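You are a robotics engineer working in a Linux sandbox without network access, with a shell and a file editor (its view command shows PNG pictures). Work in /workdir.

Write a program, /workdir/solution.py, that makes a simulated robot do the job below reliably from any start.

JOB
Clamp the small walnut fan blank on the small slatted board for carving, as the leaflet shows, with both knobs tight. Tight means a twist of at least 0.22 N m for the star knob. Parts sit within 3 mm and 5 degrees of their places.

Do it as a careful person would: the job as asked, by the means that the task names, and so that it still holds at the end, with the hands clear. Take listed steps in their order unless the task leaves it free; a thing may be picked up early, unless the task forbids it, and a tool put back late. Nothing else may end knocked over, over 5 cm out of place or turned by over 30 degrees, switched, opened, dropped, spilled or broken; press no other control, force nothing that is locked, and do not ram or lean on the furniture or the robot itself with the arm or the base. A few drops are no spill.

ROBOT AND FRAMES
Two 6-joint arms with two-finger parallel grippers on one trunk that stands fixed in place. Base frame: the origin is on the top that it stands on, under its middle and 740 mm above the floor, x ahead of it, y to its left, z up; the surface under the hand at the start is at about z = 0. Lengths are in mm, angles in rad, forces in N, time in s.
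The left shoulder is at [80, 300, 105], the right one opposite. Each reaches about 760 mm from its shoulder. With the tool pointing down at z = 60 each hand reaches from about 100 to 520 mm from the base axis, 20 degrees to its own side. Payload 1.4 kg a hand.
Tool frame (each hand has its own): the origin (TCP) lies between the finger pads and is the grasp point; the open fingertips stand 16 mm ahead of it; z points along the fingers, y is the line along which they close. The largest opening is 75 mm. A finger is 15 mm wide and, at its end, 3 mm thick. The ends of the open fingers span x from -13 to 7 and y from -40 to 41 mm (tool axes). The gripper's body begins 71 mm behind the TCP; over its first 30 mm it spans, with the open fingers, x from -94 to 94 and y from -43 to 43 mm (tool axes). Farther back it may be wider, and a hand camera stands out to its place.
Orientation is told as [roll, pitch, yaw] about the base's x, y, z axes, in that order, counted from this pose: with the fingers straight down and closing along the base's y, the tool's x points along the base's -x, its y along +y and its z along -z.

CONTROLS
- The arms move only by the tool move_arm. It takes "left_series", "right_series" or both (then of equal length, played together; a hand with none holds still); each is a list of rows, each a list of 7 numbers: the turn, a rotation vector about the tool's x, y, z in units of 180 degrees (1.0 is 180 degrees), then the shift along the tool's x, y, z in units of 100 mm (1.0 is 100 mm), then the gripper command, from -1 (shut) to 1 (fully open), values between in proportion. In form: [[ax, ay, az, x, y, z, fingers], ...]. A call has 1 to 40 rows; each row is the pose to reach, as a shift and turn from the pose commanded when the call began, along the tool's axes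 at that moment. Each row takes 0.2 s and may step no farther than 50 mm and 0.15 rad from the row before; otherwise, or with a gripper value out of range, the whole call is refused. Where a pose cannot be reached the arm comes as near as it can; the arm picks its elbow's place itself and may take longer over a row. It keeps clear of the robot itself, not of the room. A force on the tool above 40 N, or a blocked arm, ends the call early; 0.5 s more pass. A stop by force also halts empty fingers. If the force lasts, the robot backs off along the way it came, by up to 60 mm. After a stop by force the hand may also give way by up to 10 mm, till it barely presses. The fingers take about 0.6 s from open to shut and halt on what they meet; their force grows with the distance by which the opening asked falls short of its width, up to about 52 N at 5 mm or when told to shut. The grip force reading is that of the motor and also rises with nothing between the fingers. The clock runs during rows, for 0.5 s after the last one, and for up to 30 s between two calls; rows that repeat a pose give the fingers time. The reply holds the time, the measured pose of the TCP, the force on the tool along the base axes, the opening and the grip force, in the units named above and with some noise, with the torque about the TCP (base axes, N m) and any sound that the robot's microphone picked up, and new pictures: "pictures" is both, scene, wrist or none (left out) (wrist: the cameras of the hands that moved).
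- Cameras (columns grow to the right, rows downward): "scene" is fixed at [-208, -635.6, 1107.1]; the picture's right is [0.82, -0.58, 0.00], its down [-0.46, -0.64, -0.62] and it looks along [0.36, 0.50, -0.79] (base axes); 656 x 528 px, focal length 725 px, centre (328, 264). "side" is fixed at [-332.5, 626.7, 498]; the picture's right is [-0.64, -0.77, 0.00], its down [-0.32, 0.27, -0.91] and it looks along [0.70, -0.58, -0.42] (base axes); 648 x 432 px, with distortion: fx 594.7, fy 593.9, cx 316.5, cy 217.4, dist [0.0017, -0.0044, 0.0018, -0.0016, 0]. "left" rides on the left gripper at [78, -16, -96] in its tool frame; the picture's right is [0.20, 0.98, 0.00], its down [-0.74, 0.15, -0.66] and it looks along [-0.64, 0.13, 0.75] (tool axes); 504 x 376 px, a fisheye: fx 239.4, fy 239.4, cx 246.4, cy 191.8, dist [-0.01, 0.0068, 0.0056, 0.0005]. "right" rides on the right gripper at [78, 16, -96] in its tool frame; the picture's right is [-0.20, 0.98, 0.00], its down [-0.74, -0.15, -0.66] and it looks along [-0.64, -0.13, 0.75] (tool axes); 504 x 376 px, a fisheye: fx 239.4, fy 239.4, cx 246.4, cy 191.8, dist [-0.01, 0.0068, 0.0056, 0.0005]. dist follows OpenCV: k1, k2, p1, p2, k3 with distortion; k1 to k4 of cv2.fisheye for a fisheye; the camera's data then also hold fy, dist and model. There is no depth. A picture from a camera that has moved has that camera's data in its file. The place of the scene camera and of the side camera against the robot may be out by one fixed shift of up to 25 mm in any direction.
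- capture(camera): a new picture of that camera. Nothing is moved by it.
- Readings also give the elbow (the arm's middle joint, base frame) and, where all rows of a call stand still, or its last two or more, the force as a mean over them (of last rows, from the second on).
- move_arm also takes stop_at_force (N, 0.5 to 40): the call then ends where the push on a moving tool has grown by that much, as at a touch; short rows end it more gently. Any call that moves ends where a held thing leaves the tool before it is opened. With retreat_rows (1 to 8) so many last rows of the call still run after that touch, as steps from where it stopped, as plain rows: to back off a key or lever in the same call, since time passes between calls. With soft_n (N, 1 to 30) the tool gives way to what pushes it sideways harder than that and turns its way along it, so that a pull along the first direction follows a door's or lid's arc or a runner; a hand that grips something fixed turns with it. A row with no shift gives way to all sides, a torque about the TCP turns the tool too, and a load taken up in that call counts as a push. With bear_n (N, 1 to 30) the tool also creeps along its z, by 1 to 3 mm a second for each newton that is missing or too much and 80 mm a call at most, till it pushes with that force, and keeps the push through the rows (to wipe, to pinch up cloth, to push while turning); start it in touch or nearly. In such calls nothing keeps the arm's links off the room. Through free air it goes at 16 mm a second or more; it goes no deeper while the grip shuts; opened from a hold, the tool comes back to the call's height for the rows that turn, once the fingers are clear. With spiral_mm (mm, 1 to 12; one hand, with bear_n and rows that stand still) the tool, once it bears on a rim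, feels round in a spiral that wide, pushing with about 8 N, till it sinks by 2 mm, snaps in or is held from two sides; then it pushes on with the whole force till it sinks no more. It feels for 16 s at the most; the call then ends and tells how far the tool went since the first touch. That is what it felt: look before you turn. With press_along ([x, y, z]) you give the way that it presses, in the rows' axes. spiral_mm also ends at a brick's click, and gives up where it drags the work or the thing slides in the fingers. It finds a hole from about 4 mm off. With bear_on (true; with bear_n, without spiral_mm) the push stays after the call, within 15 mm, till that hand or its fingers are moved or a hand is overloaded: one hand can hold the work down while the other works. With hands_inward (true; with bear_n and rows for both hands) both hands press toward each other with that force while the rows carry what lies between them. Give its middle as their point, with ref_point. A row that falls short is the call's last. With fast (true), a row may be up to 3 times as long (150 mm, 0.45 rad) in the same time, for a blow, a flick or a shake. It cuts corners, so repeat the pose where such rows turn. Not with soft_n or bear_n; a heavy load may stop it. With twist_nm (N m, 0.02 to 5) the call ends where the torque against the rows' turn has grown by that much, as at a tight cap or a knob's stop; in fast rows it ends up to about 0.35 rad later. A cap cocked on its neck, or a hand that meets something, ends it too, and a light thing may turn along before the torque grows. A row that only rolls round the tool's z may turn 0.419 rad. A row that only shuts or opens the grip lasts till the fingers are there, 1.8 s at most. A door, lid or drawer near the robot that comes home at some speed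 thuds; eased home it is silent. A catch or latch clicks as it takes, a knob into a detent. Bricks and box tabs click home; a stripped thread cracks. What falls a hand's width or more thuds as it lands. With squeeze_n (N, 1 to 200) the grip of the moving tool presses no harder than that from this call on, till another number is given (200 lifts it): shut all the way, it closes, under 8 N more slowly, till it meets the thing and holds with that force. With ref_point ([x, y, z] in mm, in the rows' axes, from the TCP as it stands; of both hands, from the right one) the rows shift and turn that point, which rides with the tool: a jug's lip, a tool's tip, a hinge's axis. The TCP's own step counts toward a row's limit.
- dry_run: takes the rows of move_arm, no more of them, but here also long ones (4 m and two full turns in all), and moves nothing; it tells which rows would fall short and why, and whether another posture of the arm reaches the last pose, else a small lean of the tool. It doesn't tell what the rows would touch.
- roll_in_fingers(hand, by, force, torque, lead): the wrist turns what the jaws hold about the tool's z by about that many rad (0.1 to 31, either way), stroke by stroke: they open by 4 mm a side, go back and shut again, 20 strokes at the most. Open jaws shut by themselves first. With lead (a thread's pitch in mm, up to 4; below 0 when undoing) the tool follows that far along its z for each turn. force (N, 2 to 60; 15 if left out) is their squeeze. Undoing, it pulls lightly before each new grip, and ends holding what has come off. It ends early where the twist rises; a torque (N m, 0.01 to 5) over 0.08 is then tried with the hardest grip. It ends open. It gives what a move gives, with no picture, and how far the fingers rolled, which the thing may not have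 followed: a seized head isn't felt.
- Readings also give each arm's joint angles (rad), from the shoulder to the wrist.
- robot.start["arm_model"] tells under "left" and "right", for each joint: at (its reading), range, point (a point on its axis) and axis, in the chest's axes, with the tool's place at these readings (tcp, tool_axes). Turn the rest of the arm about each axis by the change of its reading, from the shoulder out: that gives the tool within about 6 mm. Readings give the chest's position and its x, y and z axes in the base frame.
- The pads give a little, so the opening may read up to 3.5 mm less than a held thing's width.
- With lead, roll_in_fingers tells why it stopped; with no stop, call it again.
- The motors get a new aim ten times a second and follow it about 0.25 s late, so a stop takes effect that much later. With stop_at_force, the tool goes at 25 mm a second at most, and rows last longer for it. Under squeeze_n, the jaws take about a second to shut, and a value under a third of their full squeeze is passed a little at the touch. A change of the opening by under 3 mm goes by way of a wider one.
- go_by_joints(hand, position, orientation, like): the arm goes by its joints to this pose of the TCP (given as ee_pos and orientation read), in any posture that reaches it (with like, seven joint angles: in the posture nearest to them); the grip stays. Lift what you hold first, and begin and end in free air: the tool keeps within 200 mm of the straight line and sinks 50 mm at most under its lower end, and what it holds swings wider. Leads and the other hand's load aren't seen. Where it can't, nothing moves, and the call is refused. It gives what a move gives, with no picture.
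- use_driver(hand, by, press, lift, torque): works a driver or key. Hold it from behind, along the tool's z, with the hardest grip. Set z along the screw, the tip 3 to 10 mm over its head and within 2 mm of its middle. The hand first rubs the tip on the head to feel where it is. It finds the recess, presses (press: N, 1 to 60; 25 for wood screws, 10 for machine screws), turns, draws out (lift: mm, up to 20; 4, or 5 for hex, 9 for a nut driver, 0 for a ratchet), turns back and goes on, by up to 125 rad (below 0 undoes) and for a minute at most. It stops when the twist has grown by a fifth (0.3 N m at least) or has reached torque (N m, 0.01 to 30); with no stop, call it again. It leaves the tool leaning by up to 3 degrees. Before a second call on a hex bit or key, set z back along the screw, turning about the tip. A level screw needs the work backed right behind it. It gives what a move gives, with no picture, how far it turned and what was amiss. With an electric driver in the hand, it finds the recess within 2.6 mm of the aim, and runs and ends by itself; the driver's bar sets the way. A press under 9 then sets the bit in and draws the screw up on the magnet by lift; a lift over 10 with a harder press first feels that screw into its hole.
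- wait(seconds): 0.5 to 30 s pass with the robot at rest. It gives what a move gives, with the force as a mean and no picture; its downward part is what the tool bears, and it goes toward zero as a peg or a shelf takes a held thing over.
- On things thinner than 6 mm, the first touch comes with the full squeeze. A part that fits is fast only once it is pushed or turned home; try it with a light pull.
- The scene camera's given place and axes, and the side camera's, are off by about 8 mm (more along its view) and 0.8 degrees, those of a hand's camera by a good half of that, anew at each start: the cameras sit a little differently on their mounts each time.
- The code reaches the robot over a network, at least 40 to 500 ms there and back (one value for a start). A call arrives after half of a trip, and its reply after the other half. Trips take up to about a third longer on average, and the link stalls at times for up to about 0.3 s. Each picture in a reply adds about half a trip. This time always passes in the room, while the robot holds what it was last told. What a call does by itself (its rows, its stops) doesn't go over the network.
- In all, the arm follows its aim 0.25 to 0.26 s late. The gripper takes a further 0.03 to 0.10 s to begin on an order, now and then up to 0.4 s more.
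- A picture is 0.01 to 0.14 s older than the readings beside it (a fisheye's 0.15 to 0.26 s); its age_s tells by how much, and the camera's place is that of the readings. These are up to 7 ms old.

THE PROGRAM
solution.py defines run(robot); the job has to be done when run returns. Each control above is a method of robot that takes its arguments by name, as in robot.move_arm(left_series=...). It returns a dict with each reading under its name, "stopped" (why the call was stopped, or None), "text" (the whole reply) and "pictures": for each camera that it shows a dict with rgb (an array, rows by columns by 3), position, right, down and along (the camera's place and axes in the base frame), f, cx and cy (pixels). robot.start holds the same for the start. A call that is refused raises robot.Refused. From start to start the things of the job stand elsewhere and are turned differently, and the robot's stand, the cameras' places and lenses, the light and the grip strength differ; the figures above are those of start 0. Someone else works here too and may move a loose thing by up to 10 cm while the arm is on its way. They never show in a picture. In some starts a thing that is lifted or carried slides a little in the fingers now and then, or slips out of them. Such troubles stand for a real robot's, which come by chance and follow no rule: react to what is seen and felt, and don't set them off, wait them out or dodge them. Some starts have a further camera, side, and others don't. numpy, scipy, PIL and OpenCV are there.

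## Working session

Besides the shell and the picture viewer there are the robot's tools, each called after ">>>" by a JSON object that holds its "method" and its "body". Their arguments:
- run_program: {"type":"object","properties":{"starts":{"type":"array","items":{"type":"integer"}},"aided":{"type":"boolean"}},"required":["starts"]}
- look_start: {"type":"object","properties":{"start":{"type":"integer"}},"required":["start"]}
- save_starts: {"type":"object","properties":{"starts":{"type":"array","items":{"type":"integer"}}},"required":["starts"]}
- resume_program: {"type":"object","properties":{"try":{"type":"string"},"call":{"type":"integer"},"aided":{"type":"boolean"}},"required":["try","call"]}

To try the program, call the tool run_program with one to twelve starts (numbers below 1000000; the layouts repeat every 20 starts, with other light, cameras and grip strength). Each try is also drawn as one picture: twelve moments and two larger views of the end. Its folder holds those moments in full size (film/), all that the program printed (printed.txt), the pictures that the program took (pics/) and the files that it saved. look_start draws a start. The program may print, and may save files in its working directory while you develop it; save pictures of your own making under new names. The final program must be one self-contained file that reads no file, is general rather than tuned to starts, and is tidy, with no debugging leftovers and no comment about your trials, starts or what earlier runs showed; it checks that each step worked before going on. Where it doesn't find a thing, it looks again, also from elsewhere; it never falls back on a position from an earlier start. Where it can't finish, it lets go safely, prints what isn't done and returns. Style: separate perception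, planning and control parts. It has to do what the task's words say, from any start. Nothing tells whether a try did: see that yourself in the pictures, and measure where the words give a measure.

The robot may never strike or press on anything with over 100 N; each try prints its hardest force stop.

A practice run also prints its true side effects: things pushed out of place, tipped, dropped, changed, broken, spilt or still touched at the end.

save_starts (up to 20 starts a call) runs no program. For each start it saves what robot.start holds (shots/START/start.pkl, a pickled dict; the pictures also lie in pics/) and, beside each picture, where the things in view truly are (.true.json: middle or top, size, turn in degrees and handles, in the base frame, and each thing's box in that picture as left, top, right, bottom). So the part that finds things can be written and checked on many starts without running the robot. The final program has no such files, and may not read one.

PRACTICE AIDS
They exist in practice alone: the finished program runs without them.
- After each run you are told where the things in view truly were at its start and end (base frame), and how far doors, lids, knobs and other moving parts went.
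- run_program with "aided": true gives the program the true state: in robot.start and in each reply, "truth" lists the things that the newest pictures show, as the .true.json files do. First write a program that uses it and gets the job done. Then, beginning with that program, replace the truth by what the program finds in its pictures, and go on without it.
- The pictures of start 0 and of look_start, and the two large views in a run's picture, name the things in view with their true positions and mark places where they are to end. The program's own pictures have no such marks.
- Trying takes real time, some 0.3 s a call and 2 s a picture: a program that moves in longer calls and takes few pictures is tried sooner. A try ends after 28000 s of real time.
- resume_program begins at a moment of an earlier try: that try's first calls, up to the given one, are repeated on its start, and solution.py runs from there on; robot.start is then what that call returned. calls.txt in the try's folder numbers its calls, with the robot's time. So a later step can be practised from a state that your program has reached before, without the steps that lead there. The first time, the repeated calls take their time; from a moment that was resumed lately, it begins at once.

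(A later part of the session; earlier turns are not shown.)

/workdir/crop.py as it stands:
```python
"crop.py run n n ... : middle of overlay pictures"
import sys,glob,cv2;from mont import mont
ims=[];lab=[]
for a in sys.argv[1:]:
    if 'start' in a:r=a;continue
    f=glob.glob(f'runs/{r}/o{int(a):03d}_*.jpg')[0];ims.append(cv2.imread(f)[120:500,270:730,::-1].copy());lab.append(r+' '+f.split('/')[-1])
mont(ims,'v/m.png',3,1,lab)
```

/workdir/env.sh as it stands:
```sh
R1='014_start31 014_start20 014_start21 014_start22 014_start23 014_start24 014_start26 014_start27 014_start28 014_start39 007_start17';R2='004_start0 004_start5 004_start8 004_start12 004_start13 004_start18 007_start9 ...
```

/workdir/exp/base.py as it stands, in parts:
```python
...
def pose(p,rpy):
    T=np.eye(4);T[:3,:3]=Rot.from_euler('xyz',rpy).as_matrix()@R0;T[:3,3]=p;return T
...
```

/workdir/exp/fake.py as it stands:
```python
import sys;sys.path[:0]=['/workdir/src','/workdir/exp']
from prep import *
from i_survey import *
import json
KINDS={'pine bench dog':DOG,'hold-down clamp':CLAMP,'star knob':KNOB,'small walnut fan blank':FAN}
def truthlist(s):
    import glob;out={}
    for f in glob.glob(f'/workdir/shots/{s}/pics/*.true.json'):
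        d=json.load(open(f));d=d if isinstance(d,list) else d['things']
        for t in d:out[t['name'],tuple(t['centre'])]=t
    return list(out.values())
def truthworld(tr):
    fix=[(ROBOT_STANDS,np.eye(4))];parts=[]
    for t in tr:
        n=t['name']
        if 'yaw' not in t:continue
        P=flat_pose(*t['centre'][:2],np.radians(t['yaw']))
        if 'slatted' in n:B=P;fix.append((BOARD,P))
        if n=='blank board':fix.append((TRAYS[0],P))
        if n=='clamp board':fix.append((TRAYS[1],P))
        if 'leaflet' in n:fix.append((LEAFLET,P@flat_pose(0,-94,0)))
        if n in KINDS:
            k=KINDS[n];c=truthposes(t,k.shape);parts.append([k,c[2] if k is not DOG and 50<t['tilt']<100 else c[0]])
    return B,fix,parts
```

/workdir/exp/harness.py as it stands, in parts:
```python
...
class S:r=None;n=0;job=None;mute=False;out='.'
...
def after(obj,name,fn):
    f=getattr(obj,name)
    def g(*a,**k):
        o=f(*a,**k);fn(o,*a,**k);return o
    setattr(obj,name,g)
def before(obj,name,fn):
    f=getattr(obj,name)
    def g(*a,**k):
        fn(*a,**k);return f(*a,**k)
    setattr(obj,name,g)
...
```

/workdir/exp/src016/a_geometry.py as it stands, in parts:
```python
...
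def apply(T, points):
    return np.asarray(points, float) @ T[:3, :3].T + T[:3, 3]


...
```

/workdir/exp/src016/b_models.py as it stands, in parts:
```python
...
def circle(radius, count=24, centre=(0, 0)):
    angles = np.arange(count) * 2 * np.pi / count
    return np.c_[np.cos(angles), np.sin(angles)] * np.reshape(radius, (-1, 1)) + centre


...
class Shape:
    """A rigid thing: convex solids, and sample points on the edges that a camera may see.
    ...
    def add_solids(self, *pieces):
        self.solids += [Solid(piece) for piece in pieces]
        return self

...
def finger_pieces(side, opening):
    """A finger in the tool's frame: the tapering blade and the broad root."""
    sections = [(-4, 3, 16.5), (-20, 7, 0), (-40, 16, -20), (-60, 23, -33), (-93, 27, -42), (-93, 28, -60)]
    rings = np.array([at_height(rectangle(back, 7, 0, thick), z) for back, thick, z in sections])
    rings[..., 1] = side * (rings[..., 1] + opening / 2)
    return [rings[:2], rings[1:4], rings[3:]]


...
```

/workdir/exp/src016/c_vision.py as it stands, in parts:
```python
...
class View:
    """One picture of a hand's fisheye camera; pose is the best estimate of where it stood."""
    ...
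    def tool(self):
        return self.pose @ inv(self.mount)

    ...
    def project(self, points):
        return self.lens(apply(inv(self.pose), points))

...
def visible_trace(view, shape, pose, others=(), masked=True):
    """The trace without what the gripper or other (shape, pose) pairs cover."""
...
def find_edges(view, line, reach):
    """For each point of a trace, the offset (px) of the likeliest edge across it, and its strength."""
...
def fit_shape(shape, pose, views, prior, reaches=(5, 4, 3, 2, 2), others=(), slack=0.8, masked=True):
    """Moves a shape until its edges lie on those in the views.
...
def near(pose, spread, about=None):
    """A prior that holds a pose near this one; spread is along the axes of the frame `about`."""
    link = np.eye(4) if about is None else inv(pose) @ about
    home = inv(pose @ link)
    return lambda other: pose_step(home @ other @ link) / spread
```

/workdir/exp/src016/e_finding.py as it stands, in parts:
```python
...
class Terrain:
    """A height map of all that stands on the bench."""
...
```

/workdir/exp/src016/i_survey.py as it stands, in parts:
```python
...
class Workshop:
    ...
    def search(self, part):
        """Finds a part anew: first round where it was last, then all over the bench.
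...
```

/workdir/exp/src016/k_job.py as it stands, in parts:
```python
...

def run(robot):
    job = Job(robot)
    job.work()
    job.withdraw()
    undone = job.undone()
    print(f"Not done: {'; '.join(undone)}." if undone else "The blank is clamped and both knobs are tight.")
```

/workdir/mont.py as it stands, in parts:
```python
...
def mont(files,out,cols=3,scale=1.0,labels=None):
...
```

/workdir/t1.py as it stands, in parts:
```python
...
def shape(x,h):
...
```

View /workdir/v/m.png

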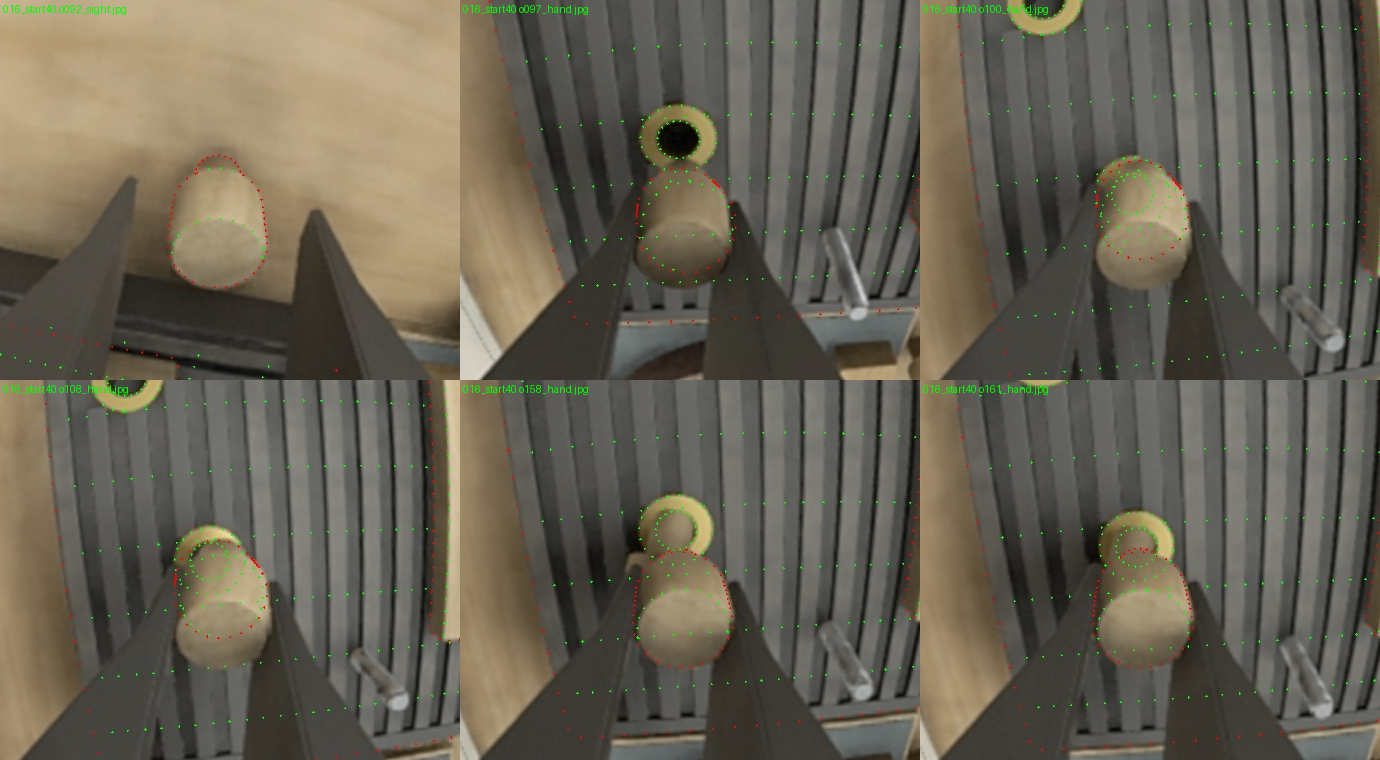

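```bash
cd /workdir && cat > ih.py <<'E'
import re,glob,sys,numpy as np
A={}
for f in sorted(glob.glob(f'runs/{sys.argv[1]}*/dbg.txt')):
    for l in open(f):
        if m:=re.search(r'PLAN (.*?) (left|right)',l):k=m[1]
        if m:=re.search(r'inhand q(\S+)/(\d+) \[(.*?)\] \[.*?\] T(\d+) y\S+ err\[(.*?)\] T(\d+)',l):
            d=np.array(m[3].split(),float);e=np.array(m[5].split(),float);dt=int(m[4])-int(m[6]);A.setdefault(k,[]).append((float(m[1]),int(m[2]),np.linalg.norm(e),abs(dt)))
            if np.linalg.norm(d[:3])>3 or abs(d[4])>5 or np.linalg.norm(e)>3.5 or abs(dt)>5:print(f[5:16],k[-5:],l.split()[0],'q',m[1],m[2],'d',d[[0,2,4]],'err',e,'T',m[4],m[6])
for k,a in A.items():print(k,len(a),np.percentile(a,[5,50,90],axis=0).T.round(2).tolist())
E
python3 ih.py 01[26]
```

```text
012_start18 clamp 236 q 0.90 43 d [ 0.2 -0.2  0.1] err [-2.6  2.1  1.6] T 0 1
012_start5/ h dog 203 q 0.83 25 d [  3.   -3.4 -12. ] err [-2.  -2.   0.5] T 87 88
012_start5/ clamp 383 q 0.75 35 d [-1.3  3.2 -0.5] err [-0.2 -1.  -1.3] T 0 0
012_start5/ clamp 414 q 0.70 33 d [ 2.7 -3.5 -1.3] err [-0.5 -0.3  1.4] T 20 18
016_start40 h dog 97 q 0.67 14 d [  5.3   2.9 -24.8] err [ 0.6  2.1 -1.2] T 24 1
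016_start40 h dog 100 q 0.59 13 d [-3.8  9.4  2.1] err [  0.3   0.5 -12.5] T 1 23
016_start40 h dog 108 q 0.52 12 d [ 0.2  0.2 -0.2] err [  0.6   0.  -12.5] T 0 22
016_start40 h dog 111 q 0.55 13 d [ 0.1  0.1 -0.2] err [  1.5  -0.3 -12.2] T 0 22
016_start40 h dog 349 q 0.76 18 d [-5.1  6.6  4.4] err [-0.6  3.2 -6.5] T 4 2
016_start40 clamp 794 q 0.67 6 d [  5.    6.9 -25.5] err [1.9 3.8 5.2] T 90 89
016_start41  knob 294 q 0.44 20 d [ 0.1 -1.1 -7.5] err [2.9 1.5 2.3] T 9 17
016_start41  knob 326 q 0.96 38 d [ 1.4 -3.  -5.4] err [1.  0.8 0.7] T 5 0
016_start42 clamp 252 q 0.62 30 d [12.  13.1 15.9] err [  2.4   5.1 -22.4] T 15 1
016_start42  knob 443 q 0.57 21 d [ 0.2 -0.1 -0.7] err [2.7 0.5 2.3] T 0 1
016_start43 blank 253 q 0.55 34 d [-13.    1.2   4.4] err [10.8 -6.9 -4.2] T 4 0
016_start43 blank 260 q 0.54 33 d [-0.2  0.3  0.5] err [11.2 -7.2 -2.9] T 1 6
016_start43 blank 267 q 0.56 35 d [-0.4  0.3  0.3] err [11.5 -6.7 -3.6] T 2 7
016_start44 h dog 198 q 0.78 20 d [-2.1  2.6  2.4] err [-0.5  1.6 -5.3] T 2 0
016_start44 h dog 201 q 0.84 23 d [-0.5  0.8 -1. ] err [-0.3  0.3 -6.9] T 0 2
016_start44  knob 599 q 0.63 25 d [ 1.7 -4.2 -1.8] err [ 2.3 -3.1  2.5] T 1 2
016_start44  knob 602 q 0.62 23 d [ 0.1 -0.3 -0.4] err [ 3.  -3.3  2.7] T 0 3
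016_start44  knob 611 q 0.61 22 d [ 0.4 -0.2  0.1] err [ 3.3 -3.9  3.2] T 0 4
016_start44  knob 614 q 0.61 22 d [-0.1 -0.  -0.3] err [ 2.5 -3.6  2.7] T 0 4
016_start44  knob 623 q 0.60 22 d [ 0.3 -0.1  0.3] err [ 3.3 -4.   2.8] T 0 4
016_start44  knob 626 q 0.60 22 d [-0.1  0.  -0.2] err [ 3.  -3.1  2.7] T 0 4
016_start44  knob 635 q 0.59 22 d [ 0.2 -0.2  0.2] err [ 3.2 -4.   3. ] T 0 4
016_start44  knob 638 q 0.52 19 d [-0.1  0.1  0.1] err [ 2.8 -3.7  3.3] T 0 4
016_start44  knob 647 q 0.63 24 d [ 0.2 -0.1  0.2] err [-2.8 -3.8  3.1] T 0 3
016_start47 h dog 95 q 0.49 12 d [-0.2 -0.3  0.7] err [-0.4  1.9 -3.9] T 0 1
016_start47 h dog 98 q 0.48 11 d [ 0.2 -0.   0.2] err [-1.   1.6 -3.3] T 0 1
016_start47 h dog 120 q 0.61 12 d [  5.2   3.1 -18.4] err [-0.9  1.3 -5.2] T 18 1
016_start47 h dog 123 q 0.66 14 d [-0.1  0.1  0.2] err [-0.5  0.2 -5.3] T 0 17
016_start47 h dog 134 q 0.63 14 d [0.1 0.1 0.5] err [-0.6 -0.6 -5.2] T 0 18
016_start47 h dog 137 q 0.70 16 d [-0.1  0.   0.3] err [-0.6 -0.7 -5.6] T 0 18
016_start47 h dog 145 q 0.63 14 d [-0.2  0.   0. ] err [-1.2 -0.5 -5.1] T 0 17
016_start47 h dog 148 q 0.65 15 d [0.1 0.1 0.2] err [-0.9 -1.  -5.5] T 0 17
016_start47 h dog 156 q 0.65 14 d [0.  0.1 0.1] err [-1.  -0.9 -4.9] T 0 17
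016_start47 h dog 159 q 0.67 15 d [-0.1 -0.1  0. ] err [-0.4 -0.9 -5.7] T 0 17
016_start47 h dog 168 q 0.64 18 d [  6.3  -6.  -10.6] err [-1.2 -0.   2.5] T 10 17
016_start47 h dog 261 q 0.74 20 d [-4.8  4.7  3.8] err [-1.7  2.  -4.8] T 3 2
016_start47 h dog 264 q 0.78 20 d [ 0.9 -0.5 -1.5] err [-1.7  1.8 -3.7] T 1 4
016_start47 h dog 272 q 0.72 15 d [-0.2  0.1  0.6] err [-1.5  1.8 -3.7] T 1 3
016_start47 h dog 275 q 0.79 22 d [ 0.4 -0.3 -1.2] err [-1.8  1.1 -3.5] T 0 4
016_start47 clamp 341 q 0.91 44 d [ 3.1 -4.8  1.2] err [-2.5  0.6  1.3] T 1 0
016_start48 h dog 200 q 0.74 16 d [ 1.5 -3.7  3.1] err [0.5 0.3 4.9] T 2 1
016_start48 h dog 203 q 0.66 14 d [-5.3  8.3  5.4] err [-1.4  3.3 -5. ] T 5 2
016_start48 h dog 211 q 0.71 16 d [0.1 0.2 0.1] err [-2.1  2.4 -4.5] T 0 7
016_start48 h dog 214 q 0.73 17 d [-0.1  0.2  0.1] err [-2.3  2.4 -4.8] T 0 7
016_start48 h dog 222 q 0.75 16 d [-0.   1.4 -2.9] err [-1.8  1.7 -6.6] T 2 8
016_start48 h dog 225 q 0.71 13 d [ 0.1 -0.1  0.1] err [-1.5  2.2 -6.2] T 0 5
016_start48 clamp 297 q 0.76 41 d [ 2.3 -3.1  0.9] err [-1.4 -0.6  0.3] T 0 1
bench dog 101 [[0.56, 0.7, 0.79], [12.0, 16.0, 23.0], [0.68, 1.62, 5.68], [0.0, 1.0, 17.0]]
fan blank 47 [[0.54, 0.84, 0.9], [29.9, 40.0, 54.8], [0.24, 1.1, 2.03], [0.0, 1.0, 1.4]]
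clamp 54 [[0.58, 0.76, 0.9], [15.3, 38.0, 44.7], [0.76, 1.51, 3.19], [0.0, 1.0, 1.0]]
star knob 47 [[0.48, 0.59, 0.76], [17.3, 22.0, 25.8], [0.45, 1.41, 5.39], [0.0, 1.0, 4.0]]
```

```bash
cd /workdir && . ./env.sh && cat > exp/cases.py <<'E'
"pickling of perception calls (args + result + truth) so they can be re-run offline with newer code"
import pickle,sys,io
import k_job as K
NAMES=dict(DOG=K.DOG,FAN=K.FAN,CLAMP=K.CLAMP,KNOB=K.KNOB,BOARD=K.BOARD,LEAFLET=K.LEAFLET,T0=K.TRAYS[0],T1=K.TRAYS[1],STANDS=K.ROBOT_STANDS)
NAMES.update({n+'.s':NAMES[n].shape for n in ('DOG','FAN','CLAMP','KNOB')});IDS={id(v):n for n,v in NAMES.items()}
def mkview(d):
    v=K.View.__new__(K.View);vars(v).update(d);return v
def mkterrain(z):
    import zlib;return K.Terrain(heights=K.np.frombuffer(zlib.decompress(z),'f4').reshape(K.Terrain.GRID.shape[:2]))
class P(pickle.Pickler):
    def persistent_id(s,o):return IDS.get(id(o))
    def reducer_override(s,o):
        import zlib
        if isinstance(o,K.View):return mkview,({k:v for k,v in vars(o).items() if k not in ('image','colour','free','grain','fine_grain')},)
        if isinstance(o,K.Terrain):return mkterrain,(zlib.compress(o.heights.astype('f4').tobytes()),)
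        return NotImplemented
class U(pickle.Unpickler):
    def persistent_load(s,n):return NAMES[n]
def add(path,case):
    with open(path,'ab') as f:P(f).dump(case)
def load(run,*tags):
    with open(f'/workdir/runs/{run}/cases.pkl','rb') as f:
        while f.peek(1):
            c=U(f).load();c['run']=run
            if not tags or c['tag'] in tags:yield c
E
python3 - <<'E'
s=open('/workdir/exp/harness.py').read()
s=s.replace("def run(robot","""import cases
def keep(tag):
    return lambda o,*a:cases.add(S.out+'/cases.pkl',dict(tag=tag,n=len(S.r.log)-1,args=a,out=o,truth=[t for _,_,o in S.r.log[-14:][::-1] for t in o.get('truth') or []]))
after(j_handling,'refine_part',keep('sight'));after(k_job,'refine_part',keep('check'));after(j_handling,'find_in_hand',keep('hand'));after(i_survey,'find_parts',keep('find'))
before(TransferPlanner,'__init__',lambda s,*a:keep('plan')(None,*a))
def run(robot""")
open('/workdir/exp/harness.py','w').write(s)
E
cat > rp.py <<'E'
"replays whole runs offline to collect cases.pkl"
import sys,os,shutil;sys.path.insert(0,'exp')
import harness
for r in sys.argv[1:]:
    o=harness.S.out='/workdir/v/rp_'+r;shutil.rmtree(o,True);os.makedirs(o);harness.S.mute=True
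    harness.run(None,('/workdir/runs/'+r,10**6));shutil.move(o+'/cases.pkl',f'runs/{r}/cases.pkl')
E
(nohup python3 rp.py 016_start40 016_start42 016_start46 016_start47 > v/a.txt 2>&1 &); (nohup python3 rp.py 016_start43 016_start41 016_start44 016_start48 > v/b.txt 2>&1 &)
g(){ grep -E "PLAN|MISHAP|FOUND|ANYWHERE|END|MOVED|thread" runs/016_start$1/dbg.txt | cut -c1-${2:-170}; }; g 41 | tail -n +7;  g 44 | tail -n +8; ./lg.sh 016_start43 245 302 130 | grep -v -E "anchor True|ident|steer"
```

```text
262 t408 PLAN star knob left goal 0 cost1.0 g [-4.5 0.0 27.3] [0.5 0.0 -0.9] w 32 54.0 from [466.9 -66.0 13.1] T0 y-35 to [327.6 294.3 73.8] T0 y30
265 t416 MISHAP the star knob is not where it was
281 t446 FOUND star knob [428.7 -134.4 14.2] T61 y-90 err[0.7 0.6 0.2] T60 y-130
281 t446 PLAN star knob right goal None cost6.9 g [0.0 8.5 22.6] [0.0 -0.9 -0.3] w 36.6 58.6 from [428.7 -134.4 14.2] T61 y89 to [330.0 -60.0 24.2] T16 y120
313 t509 FOUND star knob [536.9 -60.2 13.1] T0 y22 err[0.9 -0.2 0.1] T0 y-97
313 t509 PLAN star knob right goal None cost5.8 g [4.5 0.0 27.3] [-0.5 0.0 -0.9] w 32 54.0 from [536.9 -60.2 13.1] T0 y-97 to [190.0 0.0 13.1] T0 y-59
346 t568 FOUND star knob [320.5 -65.1 21.1] T0 y-4 err[1.5 0.9 -0.9] T0 y-124
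346 t568 PLAN star knob left goal 0 cost0.6 g [0.0 0.0 23.5] [0.0 0.0 -1.0] w 32 54.0 from [320.5 -65.1 21.1] T0 y55 to [327.6 294.3 73.8] T0 y90
373 t615   thread True 245
497 t825 ANYWHERE
611 t1042 FOUND star knob [189.0 2.1 13.1] T0 y0 err[1.0 1.1 0.1] T0 y-60
611 t1042 PLAN star knob left goal 0 cost0.6 g [-0.7 0.0 23.4] [0.2 0.0 -1.0] w 32 54.0 from [189.0 2.1 13.1] T0 y-59 to [327.7 67.9 73.8] T0 y-89
637 t1086   thread True 235
774 t1330 END [] cpu107
185 t324 PLAN bench dog right goal 0 cost4.4 g [5.8 0.0 38.9] [-0.6 0.0 -0.8] w 24 46.0 from [337.2 -312.5 20.0] T90 y-109 to [384.8 -140.1 28.0] T0 y-90
221 t383 PLAN fan blank left goal 0 cost2.2 g [-30.9 65.4 19.8] [0.2 0.1 -1.0] w 58 75.0 from [397.8 236.4 18.8] T0 y-89 to [346.0 -70.5 37.8] T0 y-90
260 t434 PLAN clamp right goal 1 cost1.3 g [-15.0 0.0 31.5] [0.5 0.0 -0.9] w 22 44.0 from [199.1 -383.8 7.9] T18 y176 to [327.2 -178.7 43.8] T0 y89
291 t475 ANYWHERE
364 t579 FOUND clamp [426.4 -419.3 13.8] T26 y-2 err[1.4 -1.3 0.8] T26 y-2
364 t579 PLAN clamp right goal None cost5.2 g [-2.0 0.0 31.5] [0.5 0.0 -0.9] w 22 44.0 from [426.4 -419.3 13.8] T26 y-2 to [190.0 -70.0 7.9] T18 y29
396 t639 FOUND clamp [189.3 -70.2 7.9] T18 y30 err[-0.7 -1.2 -0.1] T18 y30
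396 t639 PLAN clamp left goal 0 cost0.6 g [-3.1 0.0 36.5] [0.3 0.0 -0.9] w 22 44.0 from [189.3 -70.2 7.9] T18 y30 to [327.5 37.7 43.8] T0 y-90
436 t704 PLAN star knob right goal 1 cost0.5 g [0.0 0.0 23.5] [0.0 0.0 -1.0] w 32 54.0 from [215.7 -462.7 13.1] T0 y-86 to [327.2 -183.7 73.8] T0 y-90
460 t746   thread True 245
586 t954 PLAN star knob right goal 0 cost2.8 g [-2.0 0.0 23.0] [0.5 0.0 -0.9] w 32 54.0 from [476.6 -325.3 13.1] T0 y49 to [327.5 42.7 73.8] T0 y89
607 t986   thread False 155
619 t1008   thread False 155
631 t1030   thread False 155
643 t1051   thread False 155
644 t1053 MISHAP the star knob does not go into its place
666 t1089 FOUND star knob [479.9 -323.9 13.1] T0 y-9 err[0.9 -0.9 0.1] T0 y51
666 t1089 PLAN star knob right goal 0 cost2.8 g [-2.0 0.0 23.0] [0.5 0.0 -0.9] w 32 54.0 from [479.9 -323.9 13.1] T0 y50 to [327.5 42.7 73.8] T0 y89
688 t1126   thread True 155
834 t1370 END [] cpu91
250 t505     at [1.3 -0.5 0.4] F[-2.3 1.7 2.3] w58.1
253 t507   inhand q0.55/34 [-13.0 -1.0 1.2 0.7 4.4 -0.6] [356.8 -77.9 33.8] T4 y-89 err[10.8 -6.9 -4.2] T0 y-90
260 t518   inhand q0.54/33 [-0.2 0.3 0.3 0.3 0.5 -0.1] [356.2 -72.2 43.1] T1 y-89 err[11.2 -7.2 -2.9] T6 y-90
267 t528   inhand q0.56/35 [-0.4 0.0 0.3 -0.1 0.3 0.0] [356.5 -71.7 43.4] T2 y-89 err[11.5 -6.7 -3.6] T7 y-90
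271 t535     at [11.5 -2.5 3.2] F[6.4 -4.6 6.9] w58.1
271 t535   home True
276 t542   check fan blank 1 q0.34/32 moved [-1.8 -0.2 -0.1] [354.9 -71.7 43.3] T2 y-90 err[8.9 -3.7 5.3] T0 y-90
289 t572   check fan blank 3 q0.23/68 moved [-0.3 0.1 -0.4] [356.5 -71.5 43.0] T2 y-88 err[10.5 -3.5 5.0] T0 y-90
289 t572 MISHAP the fan blank does not sit in its place
302 t601 FOUND fan blank [345.1 -67.7 37.8] T0 y-90 err[-0.9 0.3 -0.2] T0 y-90
302 t601    inplace True [-2.5 -0.8 -0.0] [-0.0 0.0 -0.0]
302 t601 PLAN clamp right goal 1 cost0.8 g [-4.5 0.0 35.8] [0.5 0.0 -0.9] w 22 44.0 from [210.7 -451.3 7.9] T18 y-157 to [327.3 -1
```

```bash
cd /workdir && while pgrep -f rp.py >/dev/null; do sleep 5; done; cat v/a.txt v/b.txt | grep -v Setback; ls -la runs/016*/cases.pkl; df -h /workdir | tail -1
```

```text
The blank is clamped and both knobs are tight.
The blank is clamped and both knobs are tight.
The blank is clamped and both knobs are tight.
The blank is clamped and both knobs are tight.
Not done: clamp not fitted; star knob not fitted; star knob not fitted; star knob not tight; star knob not tight.
The blank is clamped and both knobs are tight.
The blank is clamped and both knobs are tight.
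The blank is clamped and both knobs are tight.
-rw-r--r-- 1 agent agent 218090913 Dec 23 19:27 runs/016_start40/cases.pkl
-rw-r--r-- 1 agent agent 141077782 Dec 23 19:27 runs/016_start41/cases.pkl
-rw-r--r-- 1 agent agent 113415461 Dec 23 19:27 runs/016_start42/cases.pkl
-rw-r--r-- 1 agent agent 129470011 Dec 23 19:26 runs/016_start43/cases.pkl
-rw-r--r-- 1 agent agent 146945853 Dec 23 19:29 runs/016_start44/cases.pkl
-rw-r--r-- 1 agent agent 116269071 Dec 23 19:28 runs/016_start46/cases.pkl
-rw-r--r-- 1 agent agent 132580516 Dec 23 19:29 runs/016_start47/cases.pkl
-rw-r--r-- 1 agent agent 121785129 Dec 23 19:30 runs/016_start48/cases.pkl
/dev/vda        252G  5.4G   76G   7% /
```

```bash
cd /workdir && . ./env.sh && cat > exp/hc.py <<'E'
from fake import *
import cases,glob
cv2.setNumThreads(1)
def tru(c,k,pose):
    m=apply(pose,k.shape.centre);T=[t for t in c['truth'] if KINDS.get(t['name']) is k]
    return min(T,key=lambda t:np.linalg.norm(t['centre']-m)) if T else None
def handcases(pre='016'):
    f=f'/workdir/v/hand_{pre}.pkl'
    if not os.path.exists(f):
        out=[]
        for r in sorted(glob.glob(f'/workdir/runs/{pre}*')):
            r=r.split('/')[-1];L=pickle.load(open(f'/workdir/runs/{r}/log.pkl','rb'))
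            for c in cases.load(r,'sight','hand'):
                if c['tag']=='sight':first=None;continue
                if first is None:first=c['args'][2]
                c['first']=first;c['truth']=L[c['n']][2]['truth'];out.append(c)
        cases.add(f,out)
    return cases.U(open(f,'rb')).load()
def err(c,k,pose):
    t=tru(c,k,pose)
    if t is None:return np.zeros(4)
    return np.r_[apply(pose,k.shape.centre)-t['centre'],np.degrees(np.arccos(np.clip(pose[2,2],-1,1)))-t['tilt']]
def drop(v):
    for k in ('image','colour','free','grain'):vars(v).pop(k,None)
E
cat > t27.py <<'E'
import sys;sys.path.insert(0,'exp')
from hc import *
A={}
for c in handcases():
    k,v,_=c['args'];h=c['first'];p=v.tool@h
    G=[(Shape().add_solids(*finger_pieces(1,v.opening+3),*finger_pieces(-1,v.opening+3)),v.tool)]
    f=fit_shape(k.shape,p,[v],near(p,(3,2,2,.03,.05,.1) if k is FAN else (2,.5,.8,.01,.02,.01),v.tool),others=G,slack=.01,masked=False)
    e0,e1=err(c,k,p),err(c,k,f.pose);A.setdefault(k.name,[]).append([np.linalg.norm(e0[:3]),np.linalg.norm(e1[:3]),f.quality,f.support]);drop(v)
    if np.linalg.norm(e0[:3])>4 or np.linalg.norm(e1[:3])>3.3 or abs(e1[3])>4 or f.quality<.5:print(c['run'][9:],c['n'],k.name[-5:],(e0[:3]@v.tool[:3,:3]).round(1),(e1[:3]@v.tool[:3,:3]).round(1),round(e1[3]),'q%.2f/%d'%(f.quality,f.support))
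for k,a in A.items():print(k,len(a),np.percentile(a,[5,50,90],axis=0).T.round(2).tolist())
E
python3 t27.py
```

```text
40 349 h dog [ 2.6  0.4 -0.5] [2.2 0.9 0.2] -2 q0.47/15
40 1265  knob [-0.5 -0.6  0.3] [-1.3 -0.7  0.1] 0 q0.49/26
41 294  knob [-2.5  0.3  1.7] [-2.8 -0.3  1.9] -1 q0.38/25
41 624  knob [ 0.6 -0.5  1.4] [-0.4 -0.2  0.8] -1 q0.47/24
41 627  knob [0.1 0.1 1.5] [-0.9  0.1  1.1] -1 q0.47/25
42 213 clamp [-2.1 -1.   3.3] [-2.4 -1.8  2.5] -1 q0.69/46
42 216 clamp [-2.3 -0.7  3.3] [-2.8 -1.5  2.8] -1 q0.71/47
42 249 clamp [1.7 1.  1.3] [-0.3  1.4  0.1] 1 q0.49/21
42 252 clamp [1.5 1.6 1. ] [-0.3  1.9 -0.3] -1 q0.47/20
42 289  knob [-0.6 -2.9 -0.4] [-1.  -2.8 -0.6] 1 q0.49/26
42 440  knob [ 2.3 -1.  -1.6] [ 2.4 -1.2 -1.9] 0 q0.54/29
42 443  knob [ 1.7 -1.  -2.2] [ 1.9 -1.2 -2.6] 0 q0.57/32
43 253 blank [ 0.8 -1.7  0.4] [ 0.  -0.  -0.7] 0 q0.50/44
43 341 clamp [-0.2 -0.5  0.6] [ 0.2 -1.   0.3] 0 q0.48/18
43 372 clamp [-1.3  0.5  3. ] [-0.1 -1.3  2.9] 0 q0.40/23
44 201 h dog [-1.8  0.9  2. ] [-0.4  1.   2.2] -1 q0.47/18
46 422  knob [0.9 0.2 0.1] [ 0.7  0.  -0.1] 1 q0.46/26
46 425  knob [1.  0.4 0.6] [1.  0.4 0.3] 1 q0.50/28
47 95 h dog [-2.   0.3  4.2] [-2.1 -0.2  3.9] 0 q0.49/16
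47 98 h dog [-2.   0.8  3.7] [-1.9  0.3  3.5] -1 q0.43/15
47 261 h dog [ 2.1 -0.6 -0.1] [ 1.2 -1.2  0.5] -2 q0.39/15
47 264 h dog [ 2.5 -0.3 -0.3] [ 2.8 -0.7 -0.2] -1 q0.37/14
47 275 h dog [ 2.  -0.3 -0.7] [ 3.1 -0.3 -0.6] -3 q0.49/19
47 322 blank [-1.  -0.2 -0.2] [ 0.6 -1.  -0.7] 0 q0.50/45
48 200 h dog [ 0.5  0.3 -0.5] [1.3 0.4 0.3] 0 q0.45/13
48 203 h dog [0.5 1.  0.6] [1.3 1.3 1.3] 0 q0.50/16
48 211 h dog [ 1.1  0.2 -0.3] [1.9 0.4 0.5] 1 q0.49/15
48 214 h dog [ 1.   0.2 -0.1] [1.8 0.4 0.7] 0 q0.48/15
48 222 h dog [0.7 0.3 0.1] [1.8 0.6 0.7] 0 q0.50/16
48 225 h dog [ 0.9  0.9 -0. ] [1.7 0.9 0.7] 0 q0.43/13
48 297 clamp [-1.7  1.   3.8] [-2.3  0.2  2.8] 0 q0.61/39
48 518  knob [-1.   0.2  1. ] [-1.1  0.   0.7] 0 q0.49/26
bench dog 76 [[0.51, 1.7, 3.39], [0.52, 1.59, 2.63], [0.44, 0.65, 0.75], [15.28, 24.51, 29.26]]
fan blank 35 [[0.79, 1.57, 2.29], [0.29, 0.7, 1.59], [0.51, 0.8, 0.85], [38.73, 56.56, 74.0]]
clamp 39 [[0.83, 1.67, 3.46], [0.61, 1.33, 3.2], [0.48, 0.7, 0.85], [18.19, 40.95, 47.61]]
star knob 39 [[0.49, 1.44, 2.97], [0.38, 1.14, 2.84], [0.47, 0.54, 0.74], [25.68, 29.98, 37.02]]
```

```bash
cd /workdir && . ./env.sh && cat >> exp/hc.py <<'E'
def edgepic(v,k,pose,others=(),masked=True,z=5,half=46,reach=3):
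    line,_=visible_trace(v,k.shape,pose,others,masked);off,st=find_edges(v,line,reach)
    im=cv2.resize((255*(v.picture['rgb']/255)**.7).astype(np.uint8),None,fx=z,fy=z,interpolation=cv2.INTER_CUBIC)
    P=lambda p:tuple((((p+.5)*z-.5)*16).astype(int))
    for p,n,o,s in zip(line.pixels,line.normals,off,st):
        col=(0,255,0) if s>.6 else (0,200,255) if s>.25 else (255,0,0)
        cv2.circle(im,P(p),24,col,-1,cv2.LINE_8,4);cv2.line(im,P(p),P(p+n*o),col,1,cv2.LINE_8,4)
    c=np.clip(v.project(apply(pose,k.shape.centre)),half,[504-half,376-half]);x,y=(c*z).astype(int);h=int(half*z)
    return np.ascontiguousarray(im[y-h:y+h,x-h:x+h])
E
cat > t28.py <<'E'
import sys;sys.path.insert(0,'exp')
from hc import *
ims=[];lab=[]
for c in handcases():
    key=c['run'][9:]+','+str(c['n'])
    if key not in sys.argv:continue
    k,v,_=c['args'];h=c['first'];p=v.tool@h
    G=[(Shape().add_solids(*finger_pieces(1,v.opening+3),*finger_pieces(-1,v.opening+3)),v.tool)]
    f=fit_shape(k.shape,p,[v],near(p,(3,2,2,.03,.05,.1) if k is FAN else (2,.5,.8,.01,.02,.01),v.tool),others=G,slack=.01,masked=False)
    ims.append(edgepic(v,k,f.pose,G,False,*{FAN:(1.3,176),CLAMP:(2.5,92)}.get(k,(5,46))));lab.append(key)
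mont(ims,'v/m.png',3,1,lab)
E
python3 t28.py 40,349 47,264 48,200 46,422 41,294 42,252 43,372 43,253 47,95
```

```text
(no output)
```

View /workdir/v/m.png

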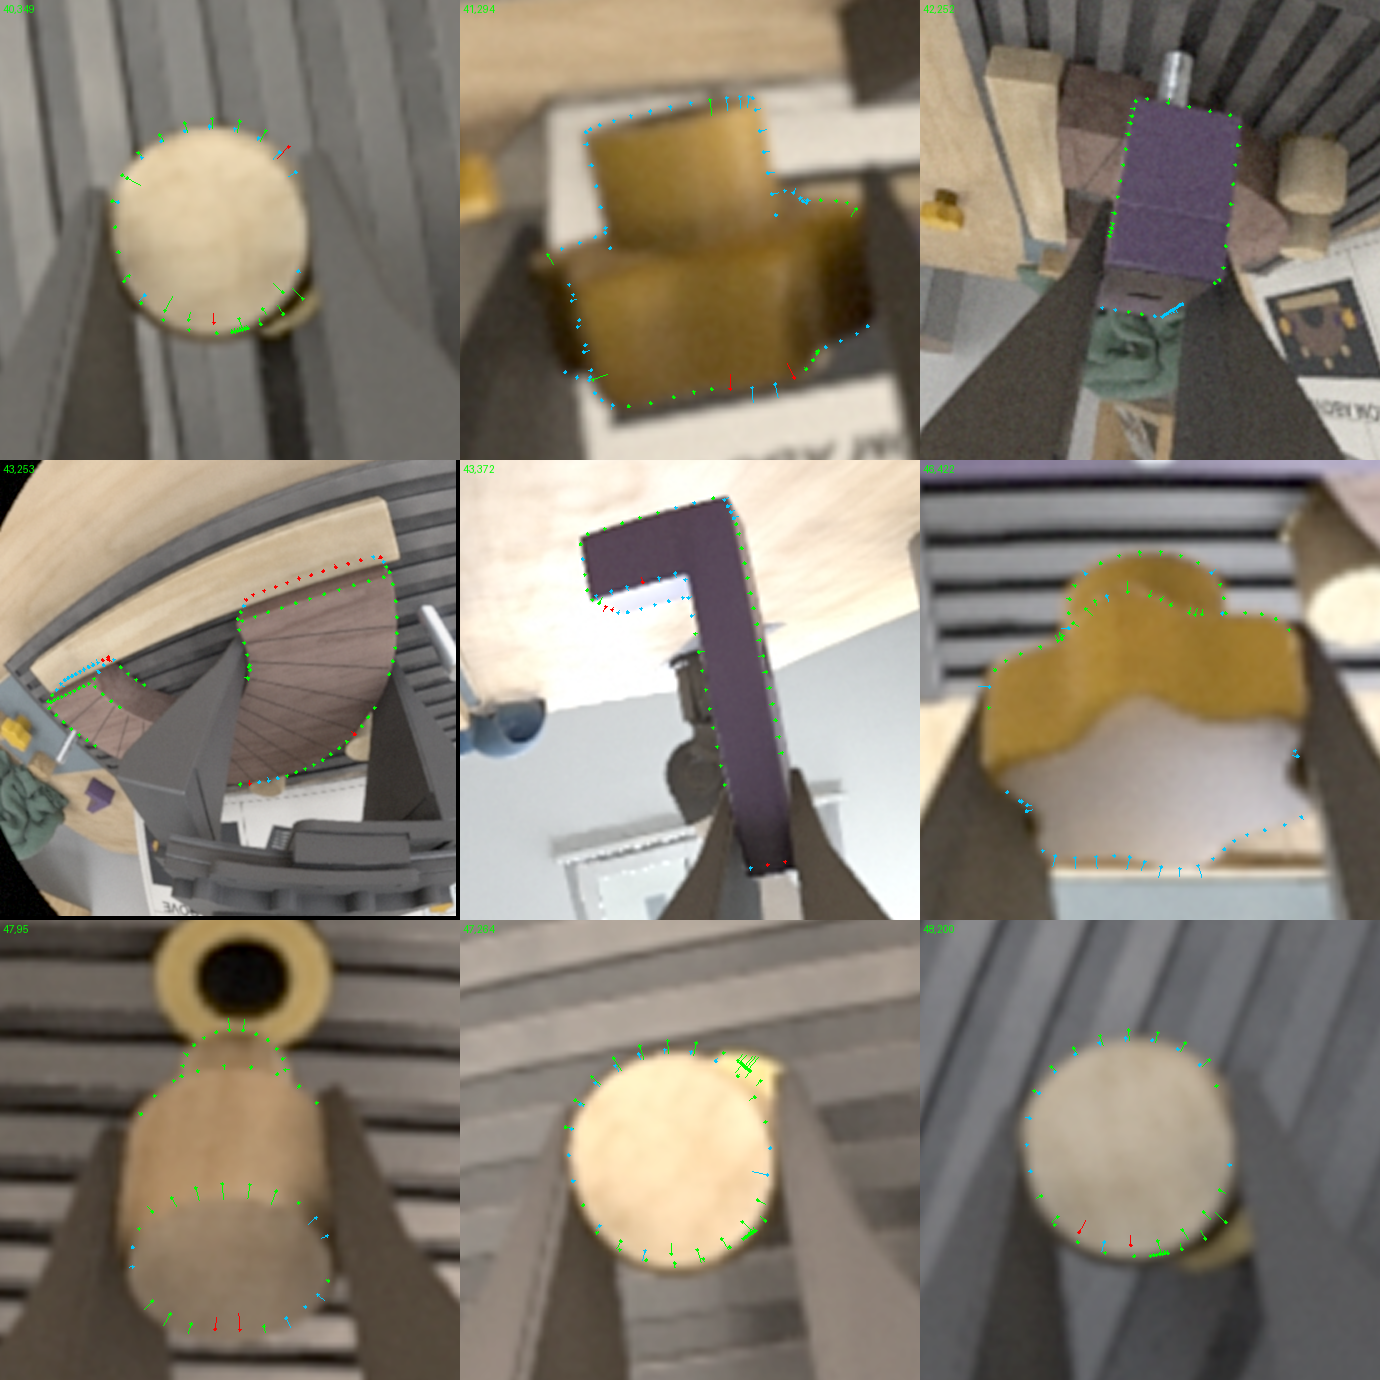

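```bash
cd /workdir && . ./env.sh && cat > t27.py <<'E'
import sys;sys.path.insert(0,'exp')
from hc import *
A={}
SP={'none':None,'tight':(1,.5,.5,.01,.01,.01),'cur':(2,.5,.8,.01,.02,.01),'mid':(2,.5,2,.01,.02,.01),'loose':(4,.7,4,.015,.03,.02),'fan':(3,2,2,.03,.05,.1)}
for c in handcases():
    k,v,_=c['args'];h=c['first'];p=v.tool@h;t=tru(c,k,p)
    if t is None or t['centre'][2]<36 or t['tilt']>30:continue
    G=[(Shape().add_solids(*finger_pieces(1,v.opening+4),*finger_pieces(-1,v.opening+4)),v.tool)]
    for n,sp in SP.items():
      for m in ((0,1) if sp else (0,)):
        q=fit_shape(k.shape,p,[v],near(p,sp,v.tool),others=() if m else G,slack=.01,masked=bool(m)).pose if sp else p
        e=err(c,k,q);A.setdefault((k.name,n,m),[]).append([np.hypot(*e[:2]),abs(e[2]),abs(e[3])])
    drop(v)
for k,a in A.items():print(*k,len(a),np.sqrt(np.mean(np.square(a),0)).round(2),np.max(a,0).round(1))
E
python3 t27.py
```

```text
bench dog none 0 72 [1.24 1.73 0.8 ] [2.6 4.2 1.9]
bench dog tight 0 72 [1.29 1.56 0.81] [2.6 4.  1.9]
bench dog tight 1 72 [1.28 1.67 0.79] [2.3 4.2 1.8]
bench dog cur 0 72 [1.29 1.3  0.93] [2.4 3.7 2.6]
bench dog cur 1 72 [1.31 1.54 0.92] [2.6 3.9 2.4]
bench dog mid 0 72 [1.32 0.95 0.9 ] [2.8 4.1 2.7]
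bench dog mid 1 72 [1.34 1.18 0.87] [2.9 3.4 2. ]
bench dog loose 0 72 [1.48 1.77 1.08] [2.9 5.7 3.1]
bench dog loose 1 72 [1.52 2.   0.95] [3.9 5.3 2.1]
bench dog fan 0 72 [1.43 1.39 1.37] [3.3 5.1 3.4]
bench dog fan 1 72 [1.33 1.27 1.25] [2.7 4.4 3.8]
fan blank none 0 35 [1.57 0.53 0.49] [2.4 1.2 1.1]
fan blank tight 0 35 [0.82 0.4  0.38] [2.  1.  0.7]
fan blank tight 1 35 [0.83 0.39 0.47] [1.9 0.9 1. ]
fan blank cur 0 35 [0.83 0.46 0.37] [2.1 1.1 0.6]
fan blank cur 1 35 [0.84 0.52 0.49] [2.  1.4 1.2]
fan blank mid 0 35 [0.83 0.52 0.38] [2.1 1.1 0.7]
fan blank mid 1 35 [0.9  0.64 0.52] [1.9 1.7 1.2]
fan blank loose 0 35 [0.83 0.51 0.41] [2.1 1.1 0.8]
fan blank loose 1 35 [0.88 0.69 0.59] [2.1 1.8 1.1]
fan blank fan 0 35 [0.84 0.48 0.43] [2.2 1.  0.9]
fan blank fan 1 35 [0.84 0.61 0.69] [2.2 1.6 1.7]
clamp none 0 31 [1.63 1.55 0.76] [3.4 3.4 2.9]
clamp tight 0 31 [1.84 1.13 0.78] [4.1 2.7 2.5]
clamp tight 1 31 [1.85 1.12 0.79] [4.1 2.6 2.6]
clamp cur 0 31 [1.44 0.95 0.72] [3.7 2.  1.3]
clamp cur 1 31 [1.5  0.99 0.71] [3.7 1.9 1.4]
clamp mid 0 31 [1.25 1.03 0.67] [2.4 1.8 1.4]
clamp mid 1 31 [1.29 1.05 0.64] [2.3 1.8 1.4]
clamp loose 0 31 [1.32 1.11 0.63] [2.7 2.  1.2]
clamp loose 1 31 [1.42 1.15 0.59] [3.4 2.1 1.2]
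clamp fan 0 31 [1.21 1.   0.8 ] [2.1 1.9 2.1]
clamp fan 1 31 [1.26 1.04 0.66] [2.2 2.  1.5]
star knob none 0 39 [1.39 1.09 0.92] [2.9 2.7 1.8]
star knob tight 0 39 [1.4  0.83 0.89] [3.1 2.1 1.8]
star knob tight 1 39 [1.39 0.89 0.9 ] [3.  2.1 1.8]
star knob cur 0 39 [1.4  0.72 0.87] [3.3 2.2 1.6]
star knob cur 1 39 [1.39 0.78 0.86] [3.1 2.1 1.7]
star knob mid 0 39 [1.52 0.78 0.86] [3.5 2.5 1.6]
star knob mid 1 39 [1.48 0.77 0.84] [3.3 2.4 1.5]
star knob loose 0 39 [1.73 0.81 0.88] [5.4 2.5 1.7]
star knob loose 1 39 [1.75 0.97 0.8 ] [4.6 2.4 1.6]
star knob fan 0 39 [1.67 0.75 1.23] [5.3 2.3 5.6]
star knob fan 1 39 [1.62 0.8  1.16] [5.3 2.2 5.5]
```

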